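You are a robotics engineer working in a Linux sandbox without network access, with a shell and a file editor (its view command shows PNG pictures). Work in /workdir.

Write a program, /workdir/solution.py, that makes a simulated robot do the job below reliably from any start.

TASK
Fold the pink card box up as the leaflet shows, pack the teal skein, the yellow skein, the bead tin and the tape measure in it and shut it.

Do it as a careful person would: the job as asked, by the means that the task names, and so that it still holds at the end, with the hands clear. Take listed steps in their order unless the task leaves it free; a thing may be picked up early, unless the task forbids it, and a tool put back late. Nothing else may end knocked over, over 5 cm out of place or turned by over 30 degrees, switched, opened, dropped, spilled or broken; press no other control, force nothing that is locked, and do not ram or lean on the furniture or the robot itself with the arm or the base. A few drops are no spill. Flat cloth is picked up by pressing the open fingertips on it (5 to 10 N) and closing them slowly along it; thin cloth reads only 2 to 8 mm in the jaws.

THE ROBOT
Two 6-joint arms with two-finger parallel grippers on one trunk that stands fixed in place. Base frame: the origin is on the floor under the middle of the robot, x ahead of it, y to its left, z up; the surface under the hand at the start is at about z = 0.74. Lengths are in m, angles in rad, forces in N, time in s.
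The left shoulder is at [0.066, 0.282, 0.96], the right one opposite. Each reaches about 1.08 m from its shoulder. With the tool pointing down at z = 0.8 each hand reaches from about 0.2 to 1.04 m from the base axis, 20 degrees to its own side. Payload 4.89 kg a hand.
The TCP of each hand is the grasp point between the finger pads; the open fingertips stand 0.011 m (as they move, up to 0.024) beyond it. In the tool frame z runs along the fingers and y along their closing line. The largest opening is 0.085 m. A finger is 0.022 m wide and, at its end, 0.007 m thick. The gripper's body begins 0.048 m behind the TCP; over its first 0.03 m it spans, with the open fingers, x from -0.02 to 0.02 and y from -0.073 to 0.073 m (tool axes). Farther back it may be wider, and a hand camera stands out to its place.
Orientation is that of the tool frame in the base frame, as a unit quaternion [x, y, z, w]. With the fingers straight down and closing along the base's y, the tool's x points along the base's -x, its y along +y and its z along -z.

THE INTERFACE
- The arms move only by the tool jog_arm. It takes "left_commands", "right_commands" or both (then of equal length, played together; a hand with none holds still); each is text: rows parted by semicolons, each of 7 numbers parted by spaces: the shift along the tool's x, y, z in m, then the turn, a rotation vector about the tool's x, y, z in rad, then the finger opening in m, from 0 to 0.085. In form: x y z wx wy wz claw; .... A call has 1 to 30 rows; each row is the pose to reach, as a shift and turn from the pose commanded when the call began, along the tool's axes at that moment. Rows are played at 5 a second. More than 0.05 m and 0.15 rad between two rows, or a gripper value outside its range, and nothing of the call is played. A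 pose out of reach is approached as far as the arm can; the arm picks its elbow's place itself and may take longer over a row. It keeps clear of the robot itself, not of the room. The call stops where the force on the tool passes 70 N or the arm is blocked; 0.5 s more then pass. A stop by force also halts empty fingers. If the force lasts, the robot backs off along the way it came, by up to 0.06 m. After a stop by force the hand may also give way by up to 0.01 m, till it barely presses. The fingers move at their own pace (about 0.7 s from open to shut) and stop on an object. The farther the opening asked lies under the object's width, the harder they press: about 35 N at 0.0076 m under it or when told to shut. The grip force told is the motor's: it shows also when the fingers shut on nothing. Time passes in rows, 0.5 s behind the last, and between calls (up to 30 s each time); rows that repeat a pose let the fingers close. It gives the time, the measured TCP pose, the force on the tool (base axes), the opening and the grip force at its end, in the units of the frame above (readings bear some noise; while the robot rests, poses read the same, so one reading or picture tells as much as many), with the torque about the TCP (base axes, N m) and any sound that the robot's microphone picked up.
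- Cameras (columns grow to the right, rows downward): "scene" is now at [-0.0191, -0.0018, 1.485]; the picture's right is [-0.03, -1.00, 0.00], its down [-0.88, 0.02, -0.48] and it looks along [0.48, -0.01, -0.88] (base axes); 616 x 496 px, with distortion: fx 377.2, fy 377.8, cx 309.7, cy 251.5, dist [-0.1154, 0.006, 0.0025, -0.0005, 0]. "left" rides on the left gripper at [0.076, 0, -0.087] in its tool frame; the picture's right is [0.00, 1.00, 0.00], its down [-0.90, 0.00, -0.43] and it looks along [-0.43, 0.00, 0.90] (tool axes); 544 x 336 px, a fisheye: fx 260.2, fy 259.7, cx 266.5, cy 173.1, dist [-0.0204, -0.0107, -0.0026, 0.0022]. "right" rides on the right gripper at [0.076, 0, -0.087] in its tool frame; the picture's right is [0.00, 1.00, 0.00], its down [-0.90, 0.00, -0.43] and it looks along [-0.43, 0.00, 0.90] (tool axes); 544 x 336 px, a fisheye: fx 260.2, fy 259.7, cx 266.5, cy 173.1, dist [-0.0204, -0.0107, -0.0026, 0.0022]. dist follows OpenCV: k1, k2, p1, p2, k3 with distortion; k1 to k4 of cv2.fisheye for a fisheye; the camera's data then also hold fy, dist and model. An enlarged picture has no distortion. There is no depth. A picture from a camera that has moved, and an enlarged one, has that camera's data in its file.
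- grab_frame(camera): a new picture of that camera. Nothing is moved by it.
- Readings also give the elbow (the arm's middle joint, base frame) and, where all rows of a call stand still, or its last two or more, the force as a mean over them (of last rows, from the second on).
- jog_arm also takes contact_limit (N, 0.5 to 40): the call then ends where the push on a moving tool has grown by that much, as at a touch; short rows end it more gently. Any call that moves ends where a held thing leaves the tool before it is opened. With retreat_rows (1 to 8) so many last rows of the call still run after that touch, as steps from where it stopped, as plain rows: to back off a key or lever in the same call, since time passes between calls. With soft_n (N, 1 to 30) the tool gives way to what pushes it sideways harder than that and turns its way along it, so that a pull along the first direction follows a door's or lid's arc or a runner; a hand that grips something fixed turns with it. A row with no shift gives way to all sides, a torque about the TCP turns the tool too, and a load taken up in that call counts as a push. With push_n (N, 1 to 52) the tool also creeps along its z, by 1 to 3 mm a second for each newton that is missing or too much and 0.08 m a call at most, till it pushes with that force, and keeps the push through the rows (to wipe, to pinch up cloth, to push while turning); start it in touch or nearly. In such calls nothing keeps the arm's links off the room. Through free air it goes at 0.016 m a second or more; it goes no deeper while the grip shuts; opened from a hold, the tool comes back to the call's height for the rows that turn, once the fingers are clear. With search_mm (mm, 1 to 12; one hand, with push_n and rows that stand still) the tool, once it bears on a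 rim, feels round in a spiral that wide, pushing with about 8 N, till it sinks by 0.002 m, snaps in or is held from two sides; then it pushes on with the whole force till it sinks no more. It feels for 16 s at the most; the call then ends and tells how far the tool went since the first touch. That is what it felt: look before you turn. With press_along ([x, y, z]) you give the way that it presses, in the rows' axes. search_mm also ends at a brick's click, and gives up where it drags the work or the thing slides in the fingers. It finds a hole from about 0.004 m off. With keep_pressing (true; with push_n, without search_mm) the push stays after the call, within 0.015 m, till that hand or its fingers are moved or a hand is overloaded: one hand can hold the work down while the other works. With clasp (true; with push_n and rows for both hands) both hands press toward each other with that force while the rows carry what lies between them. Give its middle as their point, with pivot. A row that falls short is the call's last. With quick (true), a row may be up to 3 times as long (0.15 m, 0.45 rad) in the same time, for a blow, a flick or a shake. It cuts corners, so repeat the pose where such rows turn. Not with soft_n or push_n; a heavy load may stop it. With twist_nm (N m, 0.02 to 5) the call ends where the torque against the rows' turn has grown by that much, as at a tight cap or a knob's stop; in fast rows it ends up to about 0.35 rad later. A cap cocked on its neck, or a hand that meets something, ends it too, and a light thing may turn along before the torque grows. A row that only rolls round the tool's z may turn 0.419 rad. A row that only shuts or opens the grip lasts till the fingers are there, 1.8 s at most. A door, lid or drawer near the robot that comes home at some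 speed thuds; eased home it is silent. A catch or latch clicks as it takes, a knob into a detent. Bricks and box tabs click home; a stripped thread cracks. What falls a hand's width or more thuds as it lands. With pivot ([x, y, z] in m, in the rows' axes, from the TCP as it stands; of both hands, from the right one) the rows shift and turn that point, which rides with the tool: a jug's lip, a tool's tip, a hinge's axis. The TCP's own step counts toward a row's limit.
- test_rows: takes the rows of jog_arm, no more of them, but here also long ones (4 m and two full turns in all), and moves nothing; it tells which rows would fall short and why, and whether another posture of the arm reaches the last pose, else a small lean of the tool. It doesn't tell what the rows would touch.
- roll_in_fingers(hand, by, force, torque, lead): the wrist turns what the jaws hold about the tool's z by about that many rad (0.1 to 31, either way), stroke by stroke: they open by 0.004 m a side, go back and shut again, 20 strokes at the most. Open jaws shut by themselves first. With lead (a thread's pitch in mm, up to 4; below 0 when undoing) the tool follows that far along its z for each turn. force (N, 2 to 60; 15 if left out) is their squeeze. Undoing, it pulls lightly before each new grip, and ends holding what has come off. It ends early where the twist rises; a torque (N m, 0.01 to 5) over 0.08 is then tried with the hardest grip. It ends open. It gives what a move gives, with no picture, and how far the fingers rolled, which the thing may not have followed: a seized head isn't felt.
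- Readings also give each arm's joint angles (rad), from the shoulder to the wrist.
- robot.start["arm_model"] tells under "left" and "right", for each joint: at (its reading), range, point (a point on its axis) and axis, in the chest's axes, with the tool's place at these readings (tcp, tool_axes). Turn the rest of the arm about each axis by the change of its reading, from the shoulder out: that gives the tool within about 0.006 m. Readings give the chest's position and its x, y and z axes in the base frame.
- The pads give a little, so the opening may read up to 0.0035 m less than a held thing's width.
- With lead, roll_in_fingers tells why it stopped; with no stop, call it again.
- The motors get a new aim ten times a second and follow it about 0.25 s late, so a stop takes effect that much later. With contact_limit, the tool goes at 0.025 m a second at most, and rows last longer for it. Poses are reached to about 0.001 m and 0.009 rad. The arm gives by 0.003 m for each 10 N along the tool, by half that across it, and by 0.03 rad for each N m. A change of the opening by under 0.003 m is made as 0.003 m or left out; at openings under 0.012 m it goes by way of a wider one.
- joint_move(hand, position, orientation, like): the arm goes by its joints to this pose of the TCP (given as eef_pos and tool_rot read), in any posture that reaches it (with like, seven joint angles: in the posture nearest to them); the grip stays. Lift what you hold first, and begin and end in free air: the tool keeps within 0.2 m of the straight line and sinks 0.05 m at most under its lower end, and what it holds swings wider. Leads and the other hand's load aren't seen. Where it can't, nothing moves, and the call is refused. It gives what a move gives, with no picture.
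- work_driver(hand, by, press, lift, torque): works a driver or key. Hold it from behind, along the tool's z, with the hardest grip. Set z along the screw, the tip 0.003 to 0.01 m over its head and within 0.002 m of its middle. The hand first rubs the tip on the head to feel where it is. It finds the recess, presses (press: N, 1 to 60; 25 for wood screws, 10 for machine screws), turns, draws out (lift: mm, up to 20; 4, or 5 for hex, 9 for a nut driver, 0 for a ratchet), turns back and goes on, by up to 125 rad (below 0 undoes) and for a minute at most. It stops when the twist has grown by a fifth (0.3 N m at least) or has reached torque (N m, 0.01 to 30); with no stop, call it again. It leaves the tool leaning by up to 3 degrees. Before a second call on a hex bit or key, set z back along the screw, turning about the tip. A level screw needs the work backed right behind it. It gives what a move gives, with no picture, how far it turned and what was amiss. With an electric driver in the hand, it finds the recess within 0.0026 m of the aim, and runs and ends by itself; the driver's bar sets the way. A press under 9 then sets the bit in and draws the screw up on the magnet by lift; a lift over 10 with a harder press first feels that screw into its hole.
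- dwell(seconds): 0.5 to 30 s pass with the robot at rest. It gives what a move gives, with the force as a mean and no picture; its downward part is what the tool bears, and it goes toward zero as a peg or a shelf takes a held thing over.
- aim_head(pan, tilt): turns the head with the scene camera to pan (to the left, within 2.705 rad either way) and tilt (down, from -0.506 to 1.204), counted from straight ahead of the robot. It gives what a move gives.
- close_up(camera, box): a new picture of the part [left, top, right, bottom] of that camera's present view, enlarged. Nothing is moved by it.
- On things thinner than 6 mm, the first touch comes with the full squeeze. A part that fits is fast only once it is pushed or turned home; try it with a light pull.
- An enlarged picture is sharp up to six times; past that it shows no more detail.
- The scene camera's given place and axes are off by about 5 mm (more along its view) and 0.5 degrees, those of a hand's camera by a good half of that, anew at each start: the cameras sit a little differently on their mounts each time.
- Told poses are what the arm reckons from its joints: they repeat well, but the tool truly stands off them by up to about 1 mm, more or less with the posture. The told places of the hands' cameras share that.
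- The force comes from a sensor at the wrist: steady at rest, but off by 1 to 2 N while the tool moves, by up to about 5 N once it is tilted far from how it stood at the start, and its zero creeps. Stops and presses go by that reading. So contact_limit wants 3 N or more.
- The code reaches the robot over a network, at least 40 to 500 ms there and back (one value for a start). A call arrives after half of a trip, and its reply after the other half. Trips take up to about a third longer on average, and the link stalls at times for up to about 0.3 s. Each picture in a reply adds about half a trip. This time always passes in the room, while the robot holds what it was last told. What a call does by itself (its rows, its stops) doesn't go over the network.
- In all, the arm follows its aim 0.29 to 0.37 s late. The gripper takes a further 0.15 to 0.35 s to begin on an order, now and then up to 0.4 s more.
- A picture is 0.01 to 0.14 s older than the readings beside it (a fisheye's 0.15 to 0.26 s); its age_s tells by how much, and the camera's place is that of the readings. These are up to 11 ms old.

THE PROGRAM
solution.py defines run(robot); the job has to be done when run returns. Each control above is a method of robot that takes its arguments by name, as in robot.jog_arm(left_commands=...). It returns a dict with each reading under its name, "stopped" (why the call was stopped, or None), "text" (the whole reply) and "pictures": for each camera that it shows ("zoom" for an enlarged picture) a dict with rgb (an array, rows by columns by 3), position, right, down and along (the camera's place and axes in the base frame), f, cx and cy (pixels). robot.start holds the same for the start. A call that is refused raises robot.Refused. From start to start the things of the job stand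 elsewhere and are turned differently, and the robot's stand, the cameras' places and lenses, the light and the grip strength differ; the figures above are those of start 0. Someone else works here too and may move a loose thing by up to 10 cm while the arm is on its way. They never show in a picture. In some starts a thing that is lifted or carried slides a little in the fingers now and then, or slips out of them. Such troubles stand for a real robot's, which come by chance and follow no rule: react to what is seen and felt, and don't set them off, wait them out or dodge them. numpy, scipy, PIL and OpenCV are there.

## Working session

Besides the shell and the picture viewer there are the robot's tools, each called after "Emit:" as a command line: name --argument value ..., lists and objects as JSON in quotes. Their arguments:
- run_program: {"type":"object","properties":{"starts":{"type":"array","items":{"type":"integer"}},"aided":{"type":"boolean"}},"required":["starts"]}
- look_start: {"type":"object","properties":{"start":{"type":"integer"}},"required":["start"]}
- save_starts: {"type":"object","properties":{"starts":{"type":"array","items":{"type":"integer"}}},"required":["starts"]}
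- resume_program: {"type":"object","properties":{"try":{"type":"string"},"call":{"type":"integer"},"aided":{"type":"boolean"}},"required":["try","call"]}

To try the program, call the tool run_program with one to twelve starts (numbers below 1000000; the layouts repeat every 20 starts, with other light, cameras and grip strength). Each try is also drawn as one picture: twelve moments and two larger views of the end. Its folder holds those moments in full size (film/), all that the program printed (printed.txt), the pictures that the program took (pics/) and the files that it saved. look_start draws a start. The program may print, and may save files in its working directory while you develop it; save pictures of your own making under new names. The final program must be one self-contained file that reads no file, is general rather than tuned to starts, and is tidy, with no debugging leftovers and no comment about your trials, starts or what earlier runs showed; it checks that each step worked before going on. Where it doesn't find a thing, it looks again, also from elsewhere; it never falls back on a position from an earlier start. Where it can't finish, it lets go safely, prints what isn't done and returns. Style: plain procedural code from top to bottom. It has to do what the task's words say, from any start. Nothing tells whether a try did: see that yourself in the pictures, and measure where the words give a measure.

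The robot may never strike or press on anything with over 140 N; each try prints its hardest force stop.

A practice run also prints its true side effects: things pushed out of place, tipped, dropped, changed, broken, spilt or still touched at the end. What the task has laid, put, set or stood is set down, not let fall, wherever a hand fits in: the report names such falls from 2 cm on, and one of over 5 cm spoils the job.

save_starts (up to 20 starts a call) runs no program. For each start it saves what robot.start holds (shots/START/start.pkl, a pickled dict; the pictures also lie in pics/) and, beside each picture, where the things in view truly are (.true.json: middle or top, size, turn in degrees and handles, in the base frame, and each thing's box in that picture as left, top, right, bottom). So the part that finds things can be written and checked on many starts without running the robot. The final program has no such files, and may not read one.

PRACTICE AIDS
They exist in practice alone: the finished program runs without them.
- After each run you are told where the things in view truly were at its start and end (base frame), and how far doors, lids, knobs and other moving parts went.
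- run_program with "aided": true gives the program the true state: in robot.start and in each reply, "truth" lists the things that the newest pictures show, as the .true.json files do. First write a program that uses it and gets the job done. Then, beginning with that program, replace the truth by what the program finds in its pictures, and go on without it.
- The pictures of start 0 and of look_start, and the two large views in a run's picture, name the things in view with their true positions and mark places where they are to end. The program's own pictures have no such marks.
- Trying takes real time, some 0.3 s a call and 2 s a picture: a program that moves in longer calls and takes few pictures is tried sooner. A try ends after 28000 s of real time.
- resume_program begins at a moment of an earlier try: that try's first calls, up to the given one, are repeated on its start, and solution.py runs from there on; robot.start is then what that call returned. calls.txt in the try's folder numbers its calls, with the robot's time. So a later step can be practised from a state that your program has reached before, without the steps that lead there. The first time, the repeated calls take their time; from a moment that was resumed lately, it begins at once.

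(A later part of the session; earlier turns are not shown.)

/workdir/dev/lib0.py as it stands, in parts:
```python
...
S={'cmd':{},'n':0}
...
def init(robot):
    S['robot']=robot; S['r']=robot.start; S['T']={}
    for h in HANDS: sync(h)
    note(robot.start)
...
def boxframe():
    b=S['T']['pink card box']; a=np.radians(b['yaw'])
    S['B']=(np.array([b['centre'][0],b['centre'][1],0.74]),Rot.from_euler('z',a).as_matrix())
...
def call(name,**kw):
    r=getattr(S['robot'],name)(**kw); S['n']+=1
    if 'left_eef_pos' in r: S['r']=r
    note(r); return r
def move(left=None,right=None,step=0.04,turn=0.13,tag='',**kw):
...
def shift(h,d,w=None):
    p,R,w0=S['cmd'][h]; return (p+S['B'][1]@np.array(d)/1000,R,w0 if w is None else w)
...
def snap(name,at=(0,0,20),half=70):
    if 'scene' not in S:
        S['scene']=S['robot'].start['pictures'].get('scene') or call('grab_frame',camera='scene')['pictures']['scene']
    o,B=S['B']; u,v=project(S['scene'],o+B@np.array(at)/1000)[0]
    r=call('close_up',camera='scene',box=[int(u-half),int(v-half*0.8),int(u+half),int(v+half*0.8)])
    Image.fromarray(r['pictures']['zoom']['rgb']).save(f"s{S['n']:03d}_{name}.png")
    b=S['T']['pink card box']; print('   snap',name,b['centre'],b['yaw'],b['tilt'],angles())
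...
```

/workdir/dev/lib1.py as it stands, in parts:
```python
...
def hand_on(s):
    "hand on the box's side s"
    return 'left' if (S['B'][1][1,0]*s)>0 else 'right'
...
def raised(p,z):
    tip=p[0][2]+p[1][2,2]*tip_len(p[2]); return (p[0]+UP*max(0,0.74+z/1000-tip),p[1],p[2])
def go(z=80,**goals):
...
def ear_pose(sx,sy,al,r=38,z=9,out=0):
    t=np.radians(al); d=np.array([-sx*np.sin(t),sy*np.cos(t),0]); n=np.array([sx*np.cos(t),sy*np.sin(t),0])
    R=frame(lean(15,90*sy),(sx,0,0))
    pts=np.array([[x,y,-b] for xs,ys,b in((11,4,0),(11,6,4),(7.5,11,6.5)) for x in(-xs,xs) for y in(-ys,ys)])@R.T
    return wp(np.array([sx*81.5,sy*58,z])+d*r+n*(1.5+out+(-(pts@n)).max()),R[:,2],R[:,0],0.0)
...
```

View /workdir/dev/sheet.png

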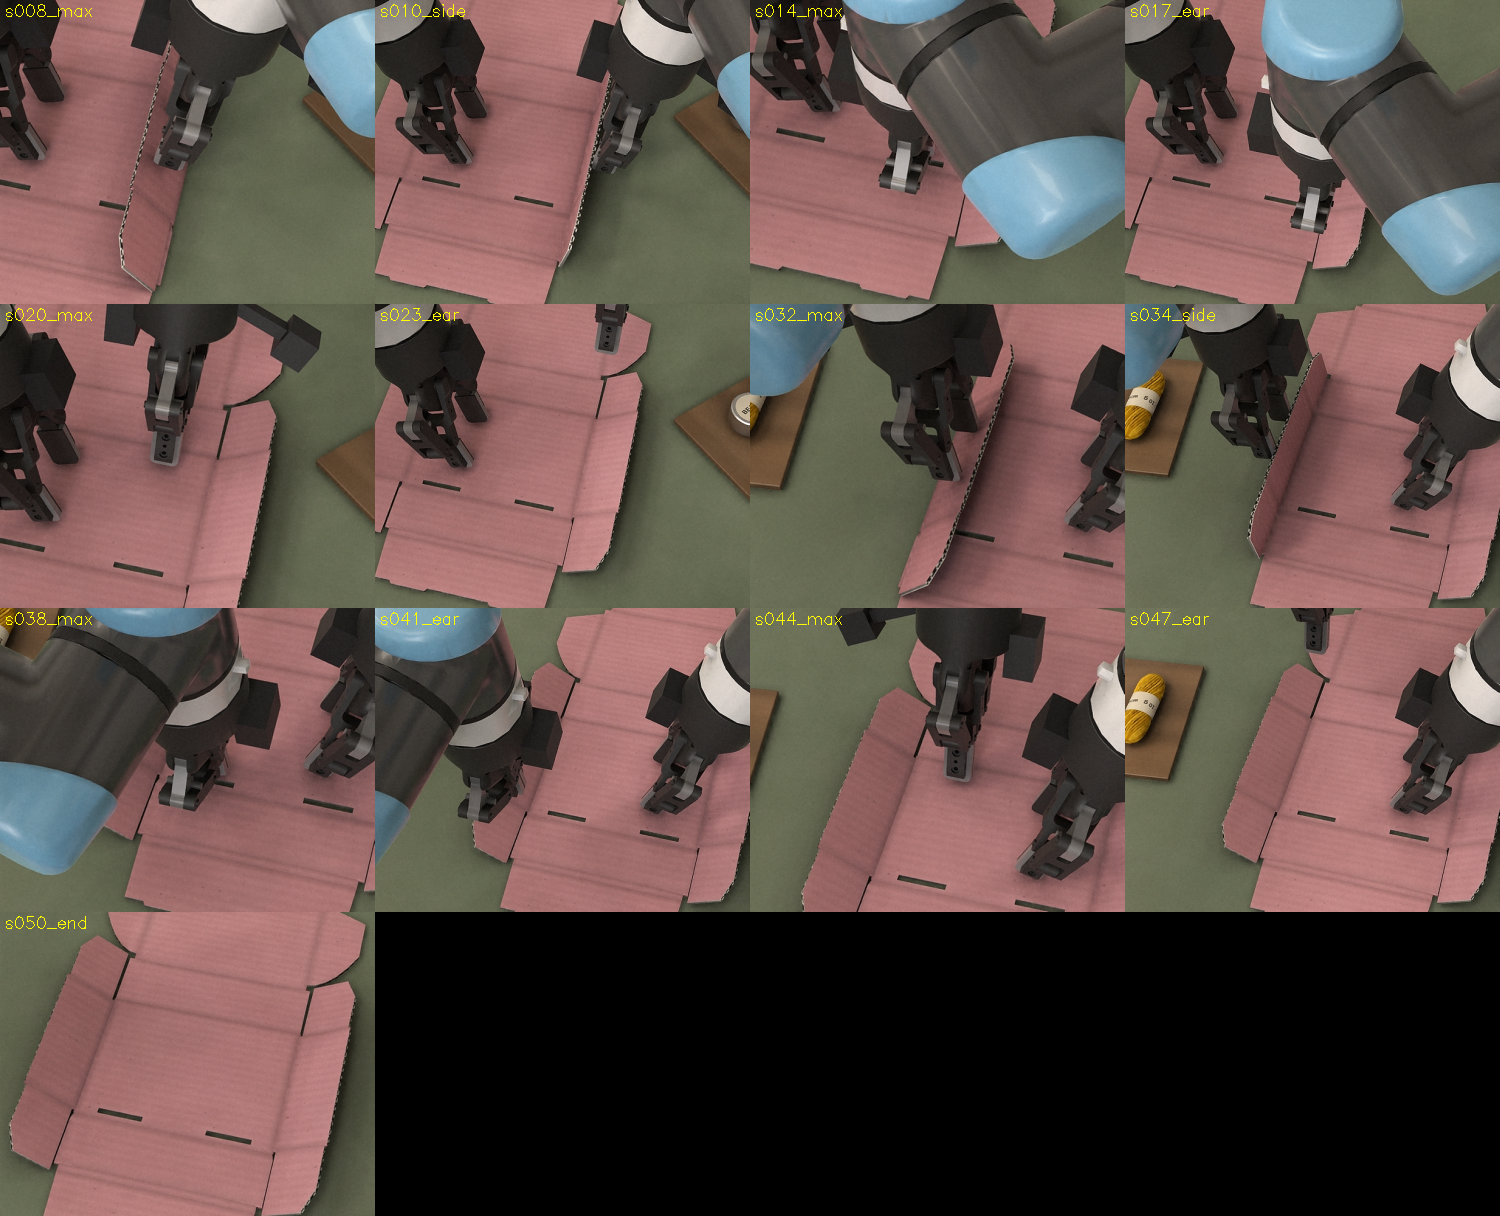

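```bash
cd /workdir; ls; ls dev; cat dev/mk; cat dev/lib0.py
```

```text
__pycache__
dev
pics
runs
shots
solution.py
start0
e1.py
e2.py
e3.py
e4.py
e5.py
e6.py
e7.py
e8.py
geo.py
lib0.py
lib1.py
m0.png
m1.png
mk
mont.py
port.png
port.py
rect.png
rect.py
sheet.png
sheet.py
top.png
top.py
#!/bin/bash
cd /workdir; cat dev/lib0.py dev/lib1.py dev/$1.py > solution.py; python3 -m py_compile solution.py
import numpy as np, time
from PIL import Image
from scipy.spatial.transform import Rotation as Rot
HANDS=('left','right')
S={'cmd':{},'n':0}
def unit(v):
    v=np.array(v,float); return v/np.linalg.norm(v)
def tip_len(w):
    return 0.011+np.sqrt(0.0575**2-(w/2-0.0057)**2)-0.044
def meas(h):
    r=S['r']; return np.array(r[h+'_eef_pos']),Rot.from_quat(r[h+'_tool_rot']).as_matrix()
def sync(h):
    p,R=meas(h); S['cmd'][h]=(p,R,S['cmd'][h][2] if h in S['cmd'] else min(0.085,max(0,S['r'][h+'_width'])))
def init(robot):
    S['robot']=robot; S['r']=robot.start; S['T']={}
    for h in HANDS: sync(h)
    note(robot.start)
def note(r):
    for t in r.get('truth') or []:
        S['T'][t['name'].replace('pink card box ','')]=t
def boxframe():
    b=S['T']['pink card box']; a=np.radians(b['yaw'])
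    S['B']=(np.array([b['centre'][0],b['centre'][1],0.74]),Rot.from_euler('z',a).as_matrix())
def frame(z,x):
    z=unit(z); x=np.array(x,float); x=unit(x-z*(x@z)); return np.array([x,np.cross(z,x),z]).T
def wp(tip,z,x,w=0.0):
    "tip in mm, box frame"
    o,B=S['B']; R=B@frame(z,x)
    return (o+B@np.array(tip)/1000-R[:,2]*tip_len(w),R,w)
def tipnow(h):
    p,R=meas(h); o,B=S['B']; return B.T@(p+R[:,2]*tip_len(max(0,S['r'][h+'_width']))-o)*1000
def force(h):
    return S['B'][1].T@np.array(S['r'][h+'_ft_force'])
def f1(v): return '('+' '.join(f'{x:.1f}' for x in v)+')'
def rep(tag='',hs=HANDS):
    extra=[l for l in S['r']['text'].split('\n') if any(k in l.lower() for k in('sound','heard','click'))]
    print(f"{S['n']} {tag}", ' | '.join(f"{h[0]}{f1(tipnow(h))} F{f1(force(h))} w{S['r'][h+'_width']*1000:.0f}" for h in hs), (S['r']['stopped'] or '')[:70], extra or '')
def call(name,**kw):
    r=getattr(S['robot'],name)(**kw); S['n']+=1
    if 'left_eef_pos' in r: S['r']=r
    note(r); return r
def move(left=None,right=None,step=0.04,turn=0.13,tag='',**kw):
    paths={h:(p if isinstance(p,list) else [p]) for h,p in (('left',left),('right',right)) if p is not None}
    n=max(len(p) for p in paths.values())
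    rows={h:[] for h in paths}; cur={h:S['cmd'][h] for h in paths}
    for i in range(n):
        tg={h:p[min(i,len(p)-1)] for h,p in paths.items()}
        rv={h:Rot.from_matrix(cur[h][1].T@tg[h][1]).as_rotvec() for h in paths}
        k=int(np.ceil(max(1e-6,max(max(np.linalg.norm(tg[h][0]-cur[h][0])/step,np.linalg.norm(rv[h])/turn) for h in paths))))
        for h in paths:
            for j in range(1,k+1):
                f=j/k; rows[h].append((cur[h][0]*(1-f)+tg[h][0]*f,cur[h][1]@Rot.from_rotvec(rv[h]*f).as_matrix(),cur[h][2]*(1-f)+tg[h][2]*f))
        cur=tg
    N=len(next(iter(rows.values())))
    for a in range(0,N,30):
        args={}
        for h in paths:
            p0,R0,_=S['cmd'][h]
            args[h+'_commands']='; '.join(' '.join(f'{v:.5f}' for v in (*(R0.T@(p-p0)),*Rot.from_matrix(R0.T@R).as_rotvec(),min(0.085,max(0,w)))) for p,R,w in rows[h][a:a+30])
        r=call('jog_arm',**args,**kw)
        for h in paths: S['cmd'][h]=rows[h][a:a+30][-1]
        if r['stopped'] or 'push_n' in kw:
            for h in paths: sync(h)
            if r['stopped']: break
    if tag or (r['stopped'] and 'contact_limit' not in kw): rep(tag,list(paths))
    return r
def shift(h,d,w=None):
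    p,R,w0=S['cmd'][h]; return (p+S['B'][1]@np.array(d)/1000,R,w0 if w is None else w)
def project(pic,P):
    import cv2
    d=np.atleast_2d(P)-pic['position']; c=np.c_[d@pic['right'],d@pic['down'],d@pic['along']]
    x,y=c[:,0]/c[:,2],c[:,1]/c[:,2]; k=pic.get('dist'); 
    if k is not None and pic.get('model')=='fisheye':
        r=np.hypot(c[:,0],c[:,1])+1e-12; t=np.arctan2(r,c[:,2]); td=t*(1+k[0]*t**2+k[1]*t**4+k[2]*t**6+k[3]*t**8); x,y=c[:,0]/r*td,c[:,1]/r*td
    elif k is not None:
        r2=x*x+y*y; g=1+k[0]*r2+k[1]*r2**2+k[4]*r2**3; x,y=x*g+2*k[2]*x*y+k[3]*(r2+2*x*x),y*g+k[2]*(r2+2*y*y)+2*k[3]*x*y
    return np.c_[x*pic['f']+pic['cx'],y*pic.get('fy',pic['f'])+pic['cy']]
def angles():
    return ' '.join(f"{k}={t['now']}" for k,t in sorted(S['T'].items()) if 'now' in t and abs(t['now'])>0.5)
def snap(name,at=(0,0,20),half=70):
    if 'scene' not in S:
        S['scene']=S['robot'].start['pictures'].get('scene') or call('grab_frame',camera='scene')['pictures']['scene']
    o,B=S['B']; u,v=project(S['scene'],o+B@np.array(at)/1000)[0]
    r=call('close_up',camera='scene',box=[int(u-half),int(v-half*0.8),int(u+half),int(v+half*0.8)])
    Image.fromarray(r['pictures']['zoom']['rgb']).save(f"s{S['n']:03d}_{name}.png")
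    b=S['T']['pink card box']; print('   snap',name,b['centre'],b['yaw'],b['tilt'],angles())
def grab(cam,name):
    r=call('grab_frame',camera=cam); Image.fromarray(r['pictures'][cam]['rgb']).save(f"s{S['n']:03d}_{name}.png"); return r['pictures'][cam]
def lean(deg,az):
    "finger direction for a hand that leans deg from the vertical toward azimuth az (box frame)"
    t,a=np.radians(deg),np.radians(az); return np.array([-np.sin(t)*np.cos(a),-np.sin(t)*np.sin(a),-np.cos(t)])
```

```bash
cd /workdir; cat dev/lib1.py; cat dev/e8.py; cat dev/sheet.py
```

```text
def az(a): return np.array([np.cos(np.radians(a)),np.sin(np.radians(a)),0.0])
UP=np.array([0,0,1.0])
def hand_on(s):
    "hand on the box's side s"
    return 'left' if (S['B'][1][1,0]*s)>0 else 'right'
def wrap(a): return (a+np.pi)%(2*np.pi)-np.pi
def split(h,p,R):
    z=R[:,2]; ax=np.cross([0,0,-1.0],z); n=np.linalg.norm(ax); lv=ax/n*np.arctan2(n,-z[2]) if n>1e-9 else np.zeros(3)
    x=Rot.from_rotvec(-lv).apply(R[:,0]); yaw=np.arctan2(x[1],x[0])
    sg=1 if h=='left' else -1; wr=p-0.242*z-np.array([0.06,0.42*sg,0])
    arm=np.arctan2(wr[1],wr[0])+sg*np.arcsin(0.112/np.hypot(wr[0],wr[1]))
    return lv,arm+np.pi+wrap(yaw-arm-np.pi)
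def route(h,goal,n=6):
    a=S['cmd'][h]; l0,y0=split(h,a[0],a[1]); l1,y1=split(h,goal[0],goal[1]); out=[]
    for f in np.linspace(0,1,n+1)[1:]:
        y=y0+(y1-y0)*f
        out.append((a[0]+(goal[0]-a[0])*f,Rot.from_rotvec(l0+(l1-l0)*f).as_matrix()@frame((0,0,-1),(np.cos(y),np.sin(y),0)),a[2]+(goal[2]-a[2])*min(1,2*f)))
    return out
def raised(p,z):
    tip=p[0][2]+p[1][2,2]*tip_len(p[2]); return (p[0]+UP*max(0,0.74+z/1000-tip),p[1],p[2])
def go(z=80,**goals):
    "up, over and down"
    up={h:raised(S['cmd'][h],z) for h in goals}
    if any(up[h][0][2]-S['cmd'][h][0][2]>0.002 for h in goals): move(**up,step=0.03)
    rt={h:route(h,raised(g,z)) for h,g in goals.items()}
    if max(abs(split(h,*S['cmd'][h][:2])[1]-split(h,*g[:2])[1]) for h,g in goals.items())>2.6:
        move(**{h:r[:3] for h,r in rt.items()}); rt={h:r[3:] for h,r in rt.items()}
    r=move(**{h:rt[h]+[goals[h]] for h in goals},step=0.03)
    for h in goals:
        e=np.linalg.norm(meas(h)[0]-goals[h][0])
        if e>0.003 or r['stopped']: print('!! go',h,e,r['text'][-400:])
def safe(**kw):
    r=move(**kw)
    if r['stopped'] and 'left the tool' in r['stopped']:
        kw={k:(v[-1] if k in HANDS and isinstance(v,list) else v) for k,v in kw.items()}; r=move(**kw)
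    return r
def hold_pose(at,a,ln=22,w=0.05,z=12,cam=1):
    return wp((at[0],at[1],z),lean(ln,a),cam*az(a),w)
def press(h,F,ln=22):
    z=3+11*np.sin(np.radians(ln))
    d=tipnow(h)[2]-z
    move(**{h:[shift(h,(0,0,-d+1)),shift(h,(0,0,-d-F/2.6))]},step=0.004)
    f=force(h); move(**{h:shift(h,(f[0]/2.6,f[1]/2.6,(f[2]-F)/2.6))},tag='held')
def edge_pose(h0,a,r,z,ln,w,cam=1):
    "front edge of the finger ends r outside hinge point h0, z above the table"
    n=az(a); t=np.radians(ln); back=n*np.cos(t)-UP*np.sin(t)
    return wp(np.array([h0[0],h0[1],0])+n*r+UP*z+11*back,lean(ln,a),cam*n,w)
def lift_edge(h,h0,a,L,w,top=45,cam=1,F=17):
    ln=5; z0=1.7
    move(**{h:[edge_pose(h0,a,L+6,z0,ln,w,cam),edge_pose(h0,a,L-F/2.4-0.5,z0,ln,w,cam)]},step=0.003,tag='in')
    f=force(h)@az(a); d=F/2.4+0.5+np.clip((F-f)/2.4,-4,4)
    P=[edge_pose(h0,a,L-d,z0,ln,w,cam)]
    for t in np.radians(np.arange(3,top+1,3)):
        P.append(edge_pose(h0,a,L*np.cos(t)-d*np.cos(t*0.6),z0+L*np.sin(t)-d*np.sin(t*0.6),ln,w,cam))
    safe(**{h:P},step=0.004,tag='lifted')
    safe(**{h:edge_pose(h0,a,L+5,z0+L*np.sin(t),ln,w,cam)},step=0.008)
def push_pose(h0,a,L,th,w,cam=1,ln=10,k=13):
    t=np.radians(th); l=np.radians(ln); zmin=22*np.sin(l)+0.7
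    if th<90-ln:
        r=L*np.cos(t)+1.5*np.sin(t); z=1.5+L*np.sin(t)-1.5*np.cos(t)
        kk=min(k,(z-zmin)/np.cos(l)); r-=kk*np.sin(l); z-=kk*np.cos(l)
    else:
        r=(L-k)*np.cos(t)+1.5*np.sin(t); z=1.5+(L-k)*np.sin(t)-1.5*np.cos(t)
    return edge_pose(h0,a,r,z,ln,w,cam)
def push_over(h,h0,a,L,w,lo,hi,cam=1,back=55,**kw):
    first=push_pose(h0,a,L,lo,w,cam,**kw)
    P=[(first[0]+S['B'][1]@az(a)*0.007,first[1],w)]+[push_pose(h0,a,L,t,w,cam,**kw) for t in np.linspace(lo,hi,int((hi-lo)/7)+2)]
    safe(**{h:P},step=0.012,tag=f'over {hi}')
    if S.get('peek'): snap('max',(h0[0],h0[1],20),55)
    safe(**{h:[push_pose(h0,a,L,t,w,cam,**kw) for t in np.linspace(hi,hi-back,6)[1:]]},step=0.012)
def ear_pose(sx,sy,al,r=38,z=9,out=0):
    t=np.radians(al); d=np.array([-sx*np.sin(t),sy*np.cos(t),0]); n=np.array([sx*np.cos(t),sy*np.sin(t),0])
    R=frame(lean(15,90*sy),(sx,0,0))
    pts=np.array([[x,y,-b] for xs,ys,b in((11,4,0),(11,6,4),(7.5,11,6.5)) for x in(-xs,xs) for y in(-ys,ys)])@R.T
    return wp(np.array([sx*81.5,sy*58,z])+d*r+n*(1.5+out+(-(pts@n)).max()),R[:,2],R[:,0],0.0)
def fold_ear(h,sx,sy,hi,back=60):
    safe(**{h:[ear_pose(sx,sy,t) for t in np.linspace(0,hi,16)]},step=0.012,tag=f'ear {hi}')
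    if S.get('peek'): snap('max',(sx*60,sy*50,20),55)
    safe(**{h:[ear_pose(sx,sy,t) for t in np.linspace(hi,hi-back,6)[1:]]},step=0.012)
def run(robot):
    init(robot); boxframe(); S['peek']=1
    for s in (1,-1):
        W,H=hand_on(s),hand_on(-s); a=90-90*s; h0=(81.5*s,0)
        go(**{H:hold_pose((-30*s,0),a+180),W:edge_pose(h0,a,58,10,5,0.04)})
        press(H,32)
        lift_edge(W,h0,a,48.5,0.04)
        push_over(W,h0,a,48.5,0.04,16,136)
        snap('side',(60*s,0,20),70); boxframe()
        for sy in(-1,1):
            go(z=70,**{W:ear_pose(s,sy,0,out=14)})
            fold_ear(W,s,sy,128)
            move(**{W:shift(W,(s*30,0,70))},step=0.02)
            snap('ear',(60*s,0,20),70); boxframe()
    go(**{h:wp((200*s,0,150),lean(0,0),(s,0,0)) for s,h in((1,hand_on(1)),(-1,hand_on(-1)))})
    snap('end',(0,0,20),60)
import sys,glob,os,numpy as np,cv2
from PIL import Image
d=sys.argv[1] if len(sys.argv)>1 and sys.argv[1]!='-' else sorted(glob.glob('runs/*'))[-1]
pat=sys.argv[2] if len(sys.argv)>2 else 's*.png'
fs=sorted(glob.glob(d+'/'+pat)); 
if len(sys.argv)>3: fs=eval('fs'+sys.argv[3])
n=len(fs); c=2 if n<=4 else 3 if n<=9 else 4; w=1500//c if n>4 else 616; h=int(w*500/616)
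out=np.zeros((h*((n+c-1)//c),w*c,3),'u1')
for i,f in enumerate(fs):
    im=np.array(Image.open(f).convert('RGB')); k=min(w/im.shape[1],h/im.shape[0]); im=cv2.resize(im,None,fx=k,fy=k,interpolation=cv2.INTER_AREA)[:h,:w].copy()
    cv2.putText(im,os.path.basename(f)[:-4],(4,16),0,0.55,(255,255,0),1); out[i//c*h:i//c*h+im.shape[0],i%c*w:i%c*w+im.shape[1]]=im
Image.fromarray(out).save('dev/sheet.png'); print(d,n)
```

View /workdir/start0/pics/000_scene.png

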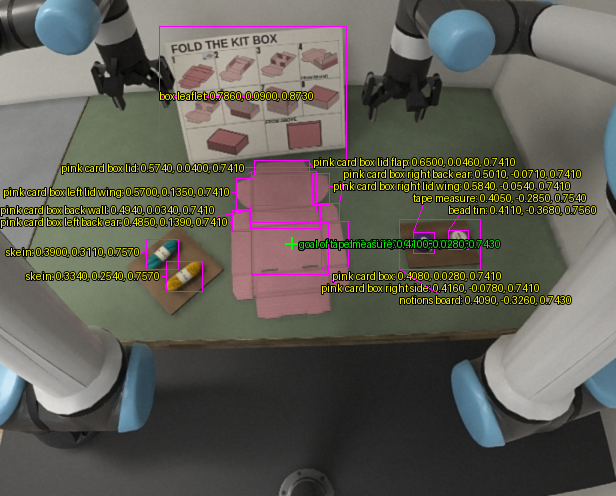

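```bash
cd /workdir; ls runs; ls runs/* | head -80; cat dev/e1.py | head -40
```

```text
002_start0
003_start6
004_start6
005_start6
006_start6
007_start6
008_start6
009_start6
010_start6
011_start6
012_start6
runs/002_start0:
box.png
box_a.png
box_b.png
calls.txt
film
film.png
leaf.png
leaf_a.png
leaf_b.png
leaf_c.png
leaf_d.png
no.png
pics
printed.txt
sk.png
solution.py

runs/003_start6:
calls.txt
film
film.png
pics
printed.txt
s015_held.png
s018_touch.png
s021_a10.png
s024_a30.png
s027_a60.png
s030_a90.png
s032_rel.png
s034_rel2.png
solution.py

runs/004_start6:
calls.txt
film
film.png
pics
port.pkl
printed.txt
s006_touch.png
s009_a8.png
s012_a20.png
s015_a40.png
s020_90.png
s022_rel.png
s024_rel2.png
s027_over.png
s029_rel.png
s032_over.png
s034_rel.png
s037_over.png
s039_rel.png
s041_rel2.png
solution.py

runs/005_start6:
calls.txt
film
film.png
pics
printed.txt
s007_a4.png
s010_a8.png
s014_a20.png
s017_a40.png
solution.py

runs/006_start6:
calls.txt
film
film.png
pics
printed.txt
s058_a4.png
s061_a8.png
s064_a16.png
s067_a30.png
solution.py
def run(robot):
    init(robot); boxframe()
    zl=lean(35,180); xl=(0,-1,0)
    t0=time.time()
    r=move(left=wp((-30,0,60),zl,xl),right=wp((160,0,60),lean(0,0),(0,-1,0)))
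    print(time.time()-t0, list(r), list(r['pictures']), r['text'])
    r=move(right=wp((160,0,8),lean(0,0),(0,-1,0)))
    r=move(right=wp((160,0,-6),lean(0,0),(0,-1,0)),step=0.001,contact_limit=4); print(r['text'])
    r=move(right=shift('right',(0,0,-1)));r=move(right=shift('right',(0,0,-1)));r=move(right=shift('right',(0,0,-1)))
    r=move(right=[wp((160,0,12),lean(0,0),(0,-1,0)),wp((110,0,12),lean(0,0),(0,-1,0))])
    r=move(right=wp((110,0,-6),lean(0,0),(0,-1,0)),step=0.001,contact_limit=4)
    r=move(right=shift('right',(0,0,-1)));r=move(right=shift('right',(0,0,-1)));r=move(right=shift('right',(0,0,-1)))
    r=move(right=wp((110,0,20),lean(0,0),(0,-1,0)))
    zr=lean(15,0); xr=(0,-1,0)
    move(left=wp((-30,0,14),zl,xl),right=wp((150,0,10),zr,xr))
    r=move(left=[shift('left',(0,0,-5))]*6,push_n=20,keep_pressing=True); print(r['text'])
    snap('held')
    move(right=wp((145,0,2.5),zr,xr))
    r=move(right=wp((130,0,2.5),zr,xr),step=0.001,contact_limit=5)
    snap('touch',(100,0,10),50)
    p=tipnow('right'); x0=p[0]-1.0
    for a in (5,10,20,30,45,60,75,90):
        t=np.radians(a)
        move(right=wp((x0-48.5*(1-np.cos(t)),0,2.5+48.5*np.sin(t)*(1 if a<50 else 0)+(34 if a>=50 else 0)),zr,xr),step=0.002,tag=str(a))
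        if a in(10,30,60,90): snap(f'a{a}',(100,0,10),50)
    move(right=wp((150,0,60),zr,xr),step=0.01)
    snap('rel',(100,0,10),50)
    call('dwell',seconds=10)
    snap('rel2',(100,0,10),50)
    print(time.time()-t0)
```

```bash
cd /workdir; python3 dev/sheet.py runs/002_start0 'leaf_*.png'
```

```text
runs/002_start0 4
```

View /workdir/dev/sheet.png

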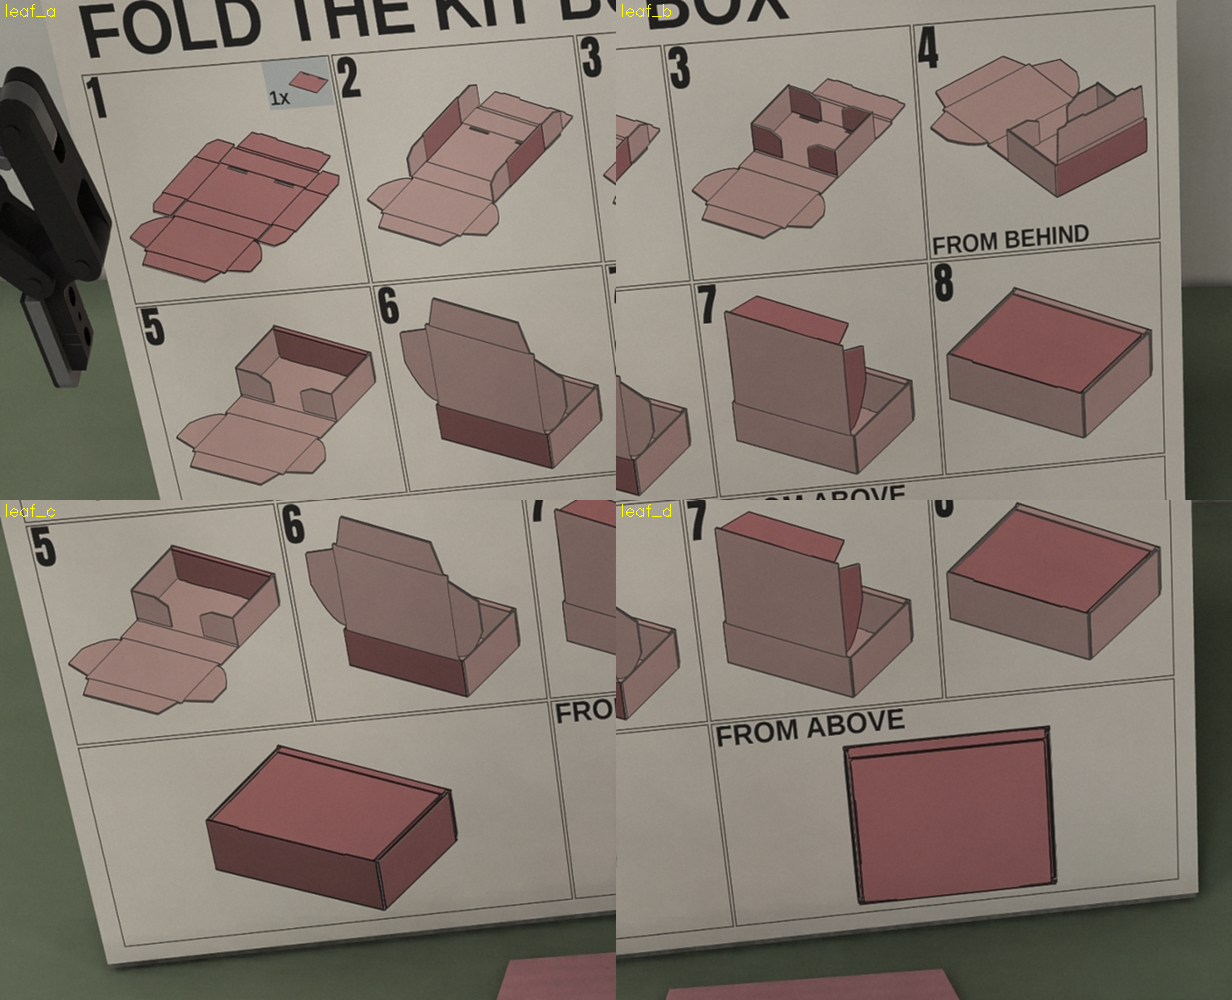

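```bash
cd /workdir; cut -c1-260 runs/012_start6/printed.txt | head -50; head -30 runs/012_start6/calls.txt | cut -c1-150
```

```text
3 held l(-29.8 0.6 6.7) F(-1.0 -2.4 32.4) w52  
4 in r(139.6 -0.6 1.7) F(16.7 -0.1 1.9) w40  
5 lifted r(124.1 -0.3 35.0) F(12.7 -0.6 7.9) w40  
7 over 136 r(68.5 -0.4 26.5) F(1.4 -0.2 2.6) w40  
   snap max [0.526, 0.065, 0.741] -97.0 0 right side=132.4
   snap side [0.526, 0.065, 0.741] -97.0 0 right side=79.0
13 ear 128 r(44.6 -45.8 9.7) F(-0.5 -0.3 -0.5) w0  
   snap max [0.526, 0.065, 0.741] -97.0 0 right front ear=-1.6 right side=33.5
   snap ear [0.527, 0.065, 0.741] -97.0 0 right front ear=-1.6 right side=33.5
19 ear 128 r(43.8 44.1 9.6) F(-0.1 -0.0 -0.4) w0  
   snap max [0.527, 0.065, 0.741] -97.0 0 right back ear=-1.6 right front ear=-1.6 right side=32.2
   snap ear [0.527, 0.065, 0.741] -97.0 0 right back ear=-1.6 right front ear=-1.6 right side=32.2
24  l(-28.0 -2.3 73.8) F(-0.6 -0.7 0.5) w50 | r(81.3 83.2 79.6) F(-0.1 -0.0 -0.8) w0 stopped in row 3 (left hand): the held thing left the tool; the comman 
27 held r(29.9 0.7 6.3) F(0.4 -1.1 28.7) w52  
28 in l(-138.8 0.1 1.6) F(-17.4 -1.0 1.8) w40  
29 lifted l(-124.0 0.3 35.2) F(-13.0 -1.0 7.7) w41  
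31 over 136 l(-67.9 -0.2 27.3) F(-1.9 -1.0 3.5) w41  
   snap max [0.527, 0.064, 0.741] -97.0 0 left side=132.4 right back ear=-1.6 right front ear=-0.6 right side=32.2
   snap side [0.527, 0.064, 0.741] -97.0 0 left side=79.2 right back ear=-1.6 right front ear=-0.6 right side=32.2
37 ear 128 l(-43.4 -45.2 9.2) F(-0.3 -0.6 -0.4) w0  
   snap max [0.527, 0.064, 0.741] -97.0 0 left front ear=-1.6 left side=33.4 right back ear=-1.6 right front ear=-0.6 right side=32.2
   snap ear [0.527, 0.064, 0.741] -97.0 0 left front ear=-1.6 left side=33.4 right back ear=-1.6 right front ear=-0.6 right side=32.2
43 ear 128 l(-42.8 44.8 9.6) F(0.2 0.0 0.1) w0  
   snap max [0.527, 0.064, 0.741] -97.0 0 left back ear=-1.6 left front ear=-1.6 left side=32.0 right back ear=-1.6 right front ear=-0.6 right side=32.2
   snap ear [0.527, 0.064, 0.741] -97.0 0 left back ear=-1.6 left front ear=-1.6 left side=32.0 right back ear=-1.6 right front ear=-0.6 right side=32.2
48  l(-81.2 84.7 79.3) F(0.5 -0.1 0.4) w0 | r(29.1 -1.1 78.8) F(0.2 0.8 -0.9) w50 stopped in row 3 (right hand): the held thing left the tool; the comma 
   snap end [0.527, 0.064, 0.742] -97.0 0 left back ear=-1.6 left side=32.0 right back ear=-1.5 right front ear=-0.6 right side=32.2
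1 5.0 s jog_arm
2 6.9 s jog_arm
3 7.8 s jog_arm
4 10.4 s jog_arm
5 14.3 s jog_arm
6 15.9 s jog_arm
7 21.0 s jog_arm
8 21.1 s close_up
9 23.1 s jog_arm
10 23.2 s close_up
11 24.7 s jog_arm
12 27.2 s jog_arm
13 31.4 s jog_arm
14 31.4 s close_up
15 33.5 s jog_arm
16 35.0 s jog_arm
17 35.1 s close_up
18 39.2 s jog_arm
19 43.3 s jog_arm
20 43.4 s close_up
21 45.5 s jog_arm
22 47.1 s jog_arm
23 47.2 s close_up
24 48.8 s jog_arm
25 51.3 s jog_arm
26 53.2 s jog_arm
27 54.2 s jog_arm
28 56.7 s jog_arm
29 60.6 s jog_arm
30 62.2 s jog_arm
```

```bash
cd /workdir; cat >> dev/lib0.py <<'EOF'
def resume(robot):
    "start from a resumed moment: readings from start, truth from a fresh picture"
    init(robot); S['scene']=call('grab_frame',camera='scene')['pictures']['scene']; boxframe()
EOF
cat > dev/e9.py <<'EOF'
def run(robot):
    resume(robot); S['peek']=1
    W=hand_on(1)
    snap('a',(60,0,20),70)
    for i in range(4):
        move(**{W:shift(W,(8,0,0))},step=0.004,tag='out'); snap('b',(60,0,20),70)
    move(**{W:shift(W,(0,0,50))},tag='up'); snap('c',(60,0,20),70)
    g=ear_pose(1,-1,0,out=14)
    go(z=70,**{W:raised(g,70)}); snap('d',(60,0,20),70)
    for i in range(4):
        move(**{W:shift(W,(0,0,-15))},step=0.01,tag='down'); snap('e',(60,0,20),70)
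EOF
dev/mk e9
```

```text
(no output)
```

Emit:
resume_program --try "012_start6" --call 10 --aided true

```text
start 6: the program ran to its end; ended at 41 s after 22 calls; force stops 0; side effects: kit box is still touched; kit box right front ear is still touched; picture: runs/013_start6/film.png
truly, at the start (base frame, m): pink card box middle [0.526, 0.064, 0.741], turned -97.0 degrees; skein middle [0.577, 0.389, 0.757], turned -176.0 degrees; pink card box inside top [0.528, 0.064, 0.743], turned -97.0 degrees; skein middle [0.576, 0.309, 0.757], turned 175.0 degrees; bead tin middle [0.589, -0.173, 0.756], turned -42.0 degrees; tape measure middle [0.527, -0.229, 0.754], turned -20.0 degrees; skein board middle [0.577, 0.349, 0.743], turned 179.0 degrees; notions board middle [0.557, -0.201, 0.743], turned -50.0 degrees; pink card box right back ear middle [0.598, -0.051, 0.741], turned to 0.0 degrees (shut 90.0, open 0.0); pink card box right lid wing middle [0.682, -0.05, 0.741], turned to 0.0 degrees (shut 90.0, open 0.0); pink card box right side middle [0.513, -0.041, 0.741], turned to -0.0 degrees (shut 90.0, open 0.0); pink card box left side middle [0.539, 0.169, 0.741], turned to -0.0 degrees (shut 90.0, open 0.0); pink card box left front ear middle [0.452, 0.18, 0.741], turned to -0.0 degrees (shut 90.0, open 0.0); pink card box left back ear middle [0.623, 0.159, 0.741], turned to 0.0 degrees (shut 90.0, open 0.0); pink card box right front ear middle [0.426, -0.03, 0.741], turned to -0.0 degrees (shut 90.0, open 0.0); pink card box back wall middle [0.611, 0.054, 0.741], turned to -0.0 degrees (shut 90.0, open 0.0)
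truly, at the end (base frame, m): pink card box middle [0.526, 0.065, 0.741], turned -97.0 degrees; skein middle [0.577, 0.389, 0.757], turned -176.0 degrees; pink card box inside top [0.528, 0.065, 0.743], turned -97.0 degrees; skein middle [0.576, 0.309, 0.757], turned 175.0 degrees; bead tin middle [0.589, -0.173, 0.756], turned -42.0 degrees; tape measure middle [0.527, -0.229, 0.754], turned -20.0 degrees; pink card box right front ear middle [0.427, -0.029, 0.745], turned to -0.6 degrees (shut 90.0, open 0.0); pink card box left side middle [0.539, 0.17, 0.742], turned to 0.0 degrees (shut 90.0, open 0.0); pink card box front wall middle [0.441, 0.075, 0.742], turned to 0.0 degrees (shut 90.0, open 0.0); pink card box back wall middle [0.612, 0.055, 0.741], turned to 0.0 degrees (shut 90.0, open 0.0); pink card box right side middle [0.514, -0.039, 0.745], turned to 9.1 degrees (shut 90.0, open 0.0); pink card box left back ear middle [0.624, 0.16, 0.742], turned to 0.0 degrees (shut 90.0, open 0.0); pink card box wall top middle [0.414, 0.079, 0.742], turned to -0.0 degrees (shut 90.0, open 0.0); pink card box left front ear middle [0.452, 0.18, 0.742], turned to 0.0 degrees (shut 90.0, open 0.0); pink card box inner wall middle [0.387, 0.082, 0.742], turned to -0.0 degrees (shut 90.0, open 0.0); pink card box right back ear middle [0.598, -0.05, 0.745], turned to 0.0 degrees (shut 90.0, open 0.0)
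truly, parts that move: pink card box right back ear turns from 90 (shut) to 0 (open) degrees: 0 at the start, 0 to 0 on the way, 0 at the end; pink card box right lid wing turns from 90 (shut) to 0 (open) degrees: 0 at the start, 0 to 0 on the way, 0 at the end; pink card box right side turns from 90 (shut) to 0 (open) degrees: -0 at the start, -0 to 132.4 on the way, 9.1 at the end; pink card box left side turns from 90 (shut) to 0 (open) degrees: -0 at the start, -0 to -0 on the way, 0 at the end; pink card box left front ear turns from 90 (shut) to 0 (open) degrees: -0 at the start, -0 to -0 on the way, 0 at the end; pink card box left back ear turns from 90 (shut) to 0 (open) degrees: 0 at the start, 0 to 0 on the way, 0 at the end; pink card box right front ear turns from 90 (shut) to 0 (open) degrees: -0 at the start, -2.3 to -0 on the way, -0.6 at the end; pink card box back wall turns from 90 (shut) to 0 (open) degrees: -0 at the start, -0 to -0 on the way, 0 at the end
   snap a [0.526, 0.065, 0.741] -97.0 0 right side=79.0
3 out r(109.1 -0.5 35.4) F(-0.5 -0.3 -0.8) w40  
   snap b [0.526, 0.065, 0.741] -97.0 0 right side=69.2
5 out r(116.9 -0.7 34.8) F(-0.4 -0.0 -0.3) w40  
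   snap b [0.526, 0.065, 0.741] -97.0 0 right side=67.6
7 out r(125.0 -0.5 34.8) F(-0.4 -0.1 -0.6) w40  
   snap b [0.526, 0.065, 0.741] -97.0 0 right side=67.6
9 out r(132.9 -0.6 35.3) F(-0.6 0.1 -0.4) w40  
   snap b [0.526, 0.065, 0.741] -97.0 0 right side=67.6
11 up r(132.7 -0.4 84.2) F(-0.5 0.0 -0.5) w40  
   snap c [0.526, 0.065, 0.741] -97.0 0 right side=67.6
   snap d [0.526, 0.065, 0.741] -97.0 0 right side=67.6
15 down r(107.4 -95.2 53.9) F(-0.3 -0.1 -0.2) w0  
   snap e [0.526, 0.065, 0.741] -97.0 0 right side=67.6
17 down r(108.3 -95.2 43.9) F(4.4 -0.5 12.6) w0  
   snap e [0.526, 0.065, 0.741] -97.0 0 right front ear=-0.9 right side=67.0
19 down r(107.3 -95.2 24.4) F(-0.7 -0.4 1.1) w0  
   snap e [0.526, 0.065, 0.741] -97.0 0 right front ear=-2.3 right side=31.1
21 down r(108.5 -95.3 9.3) F(-0.2 -1.2 1.1) w0  
   snap e [0.526, 0.065, 0.741] -97.0 0 right front ear=-0.6 right side=9.1
```

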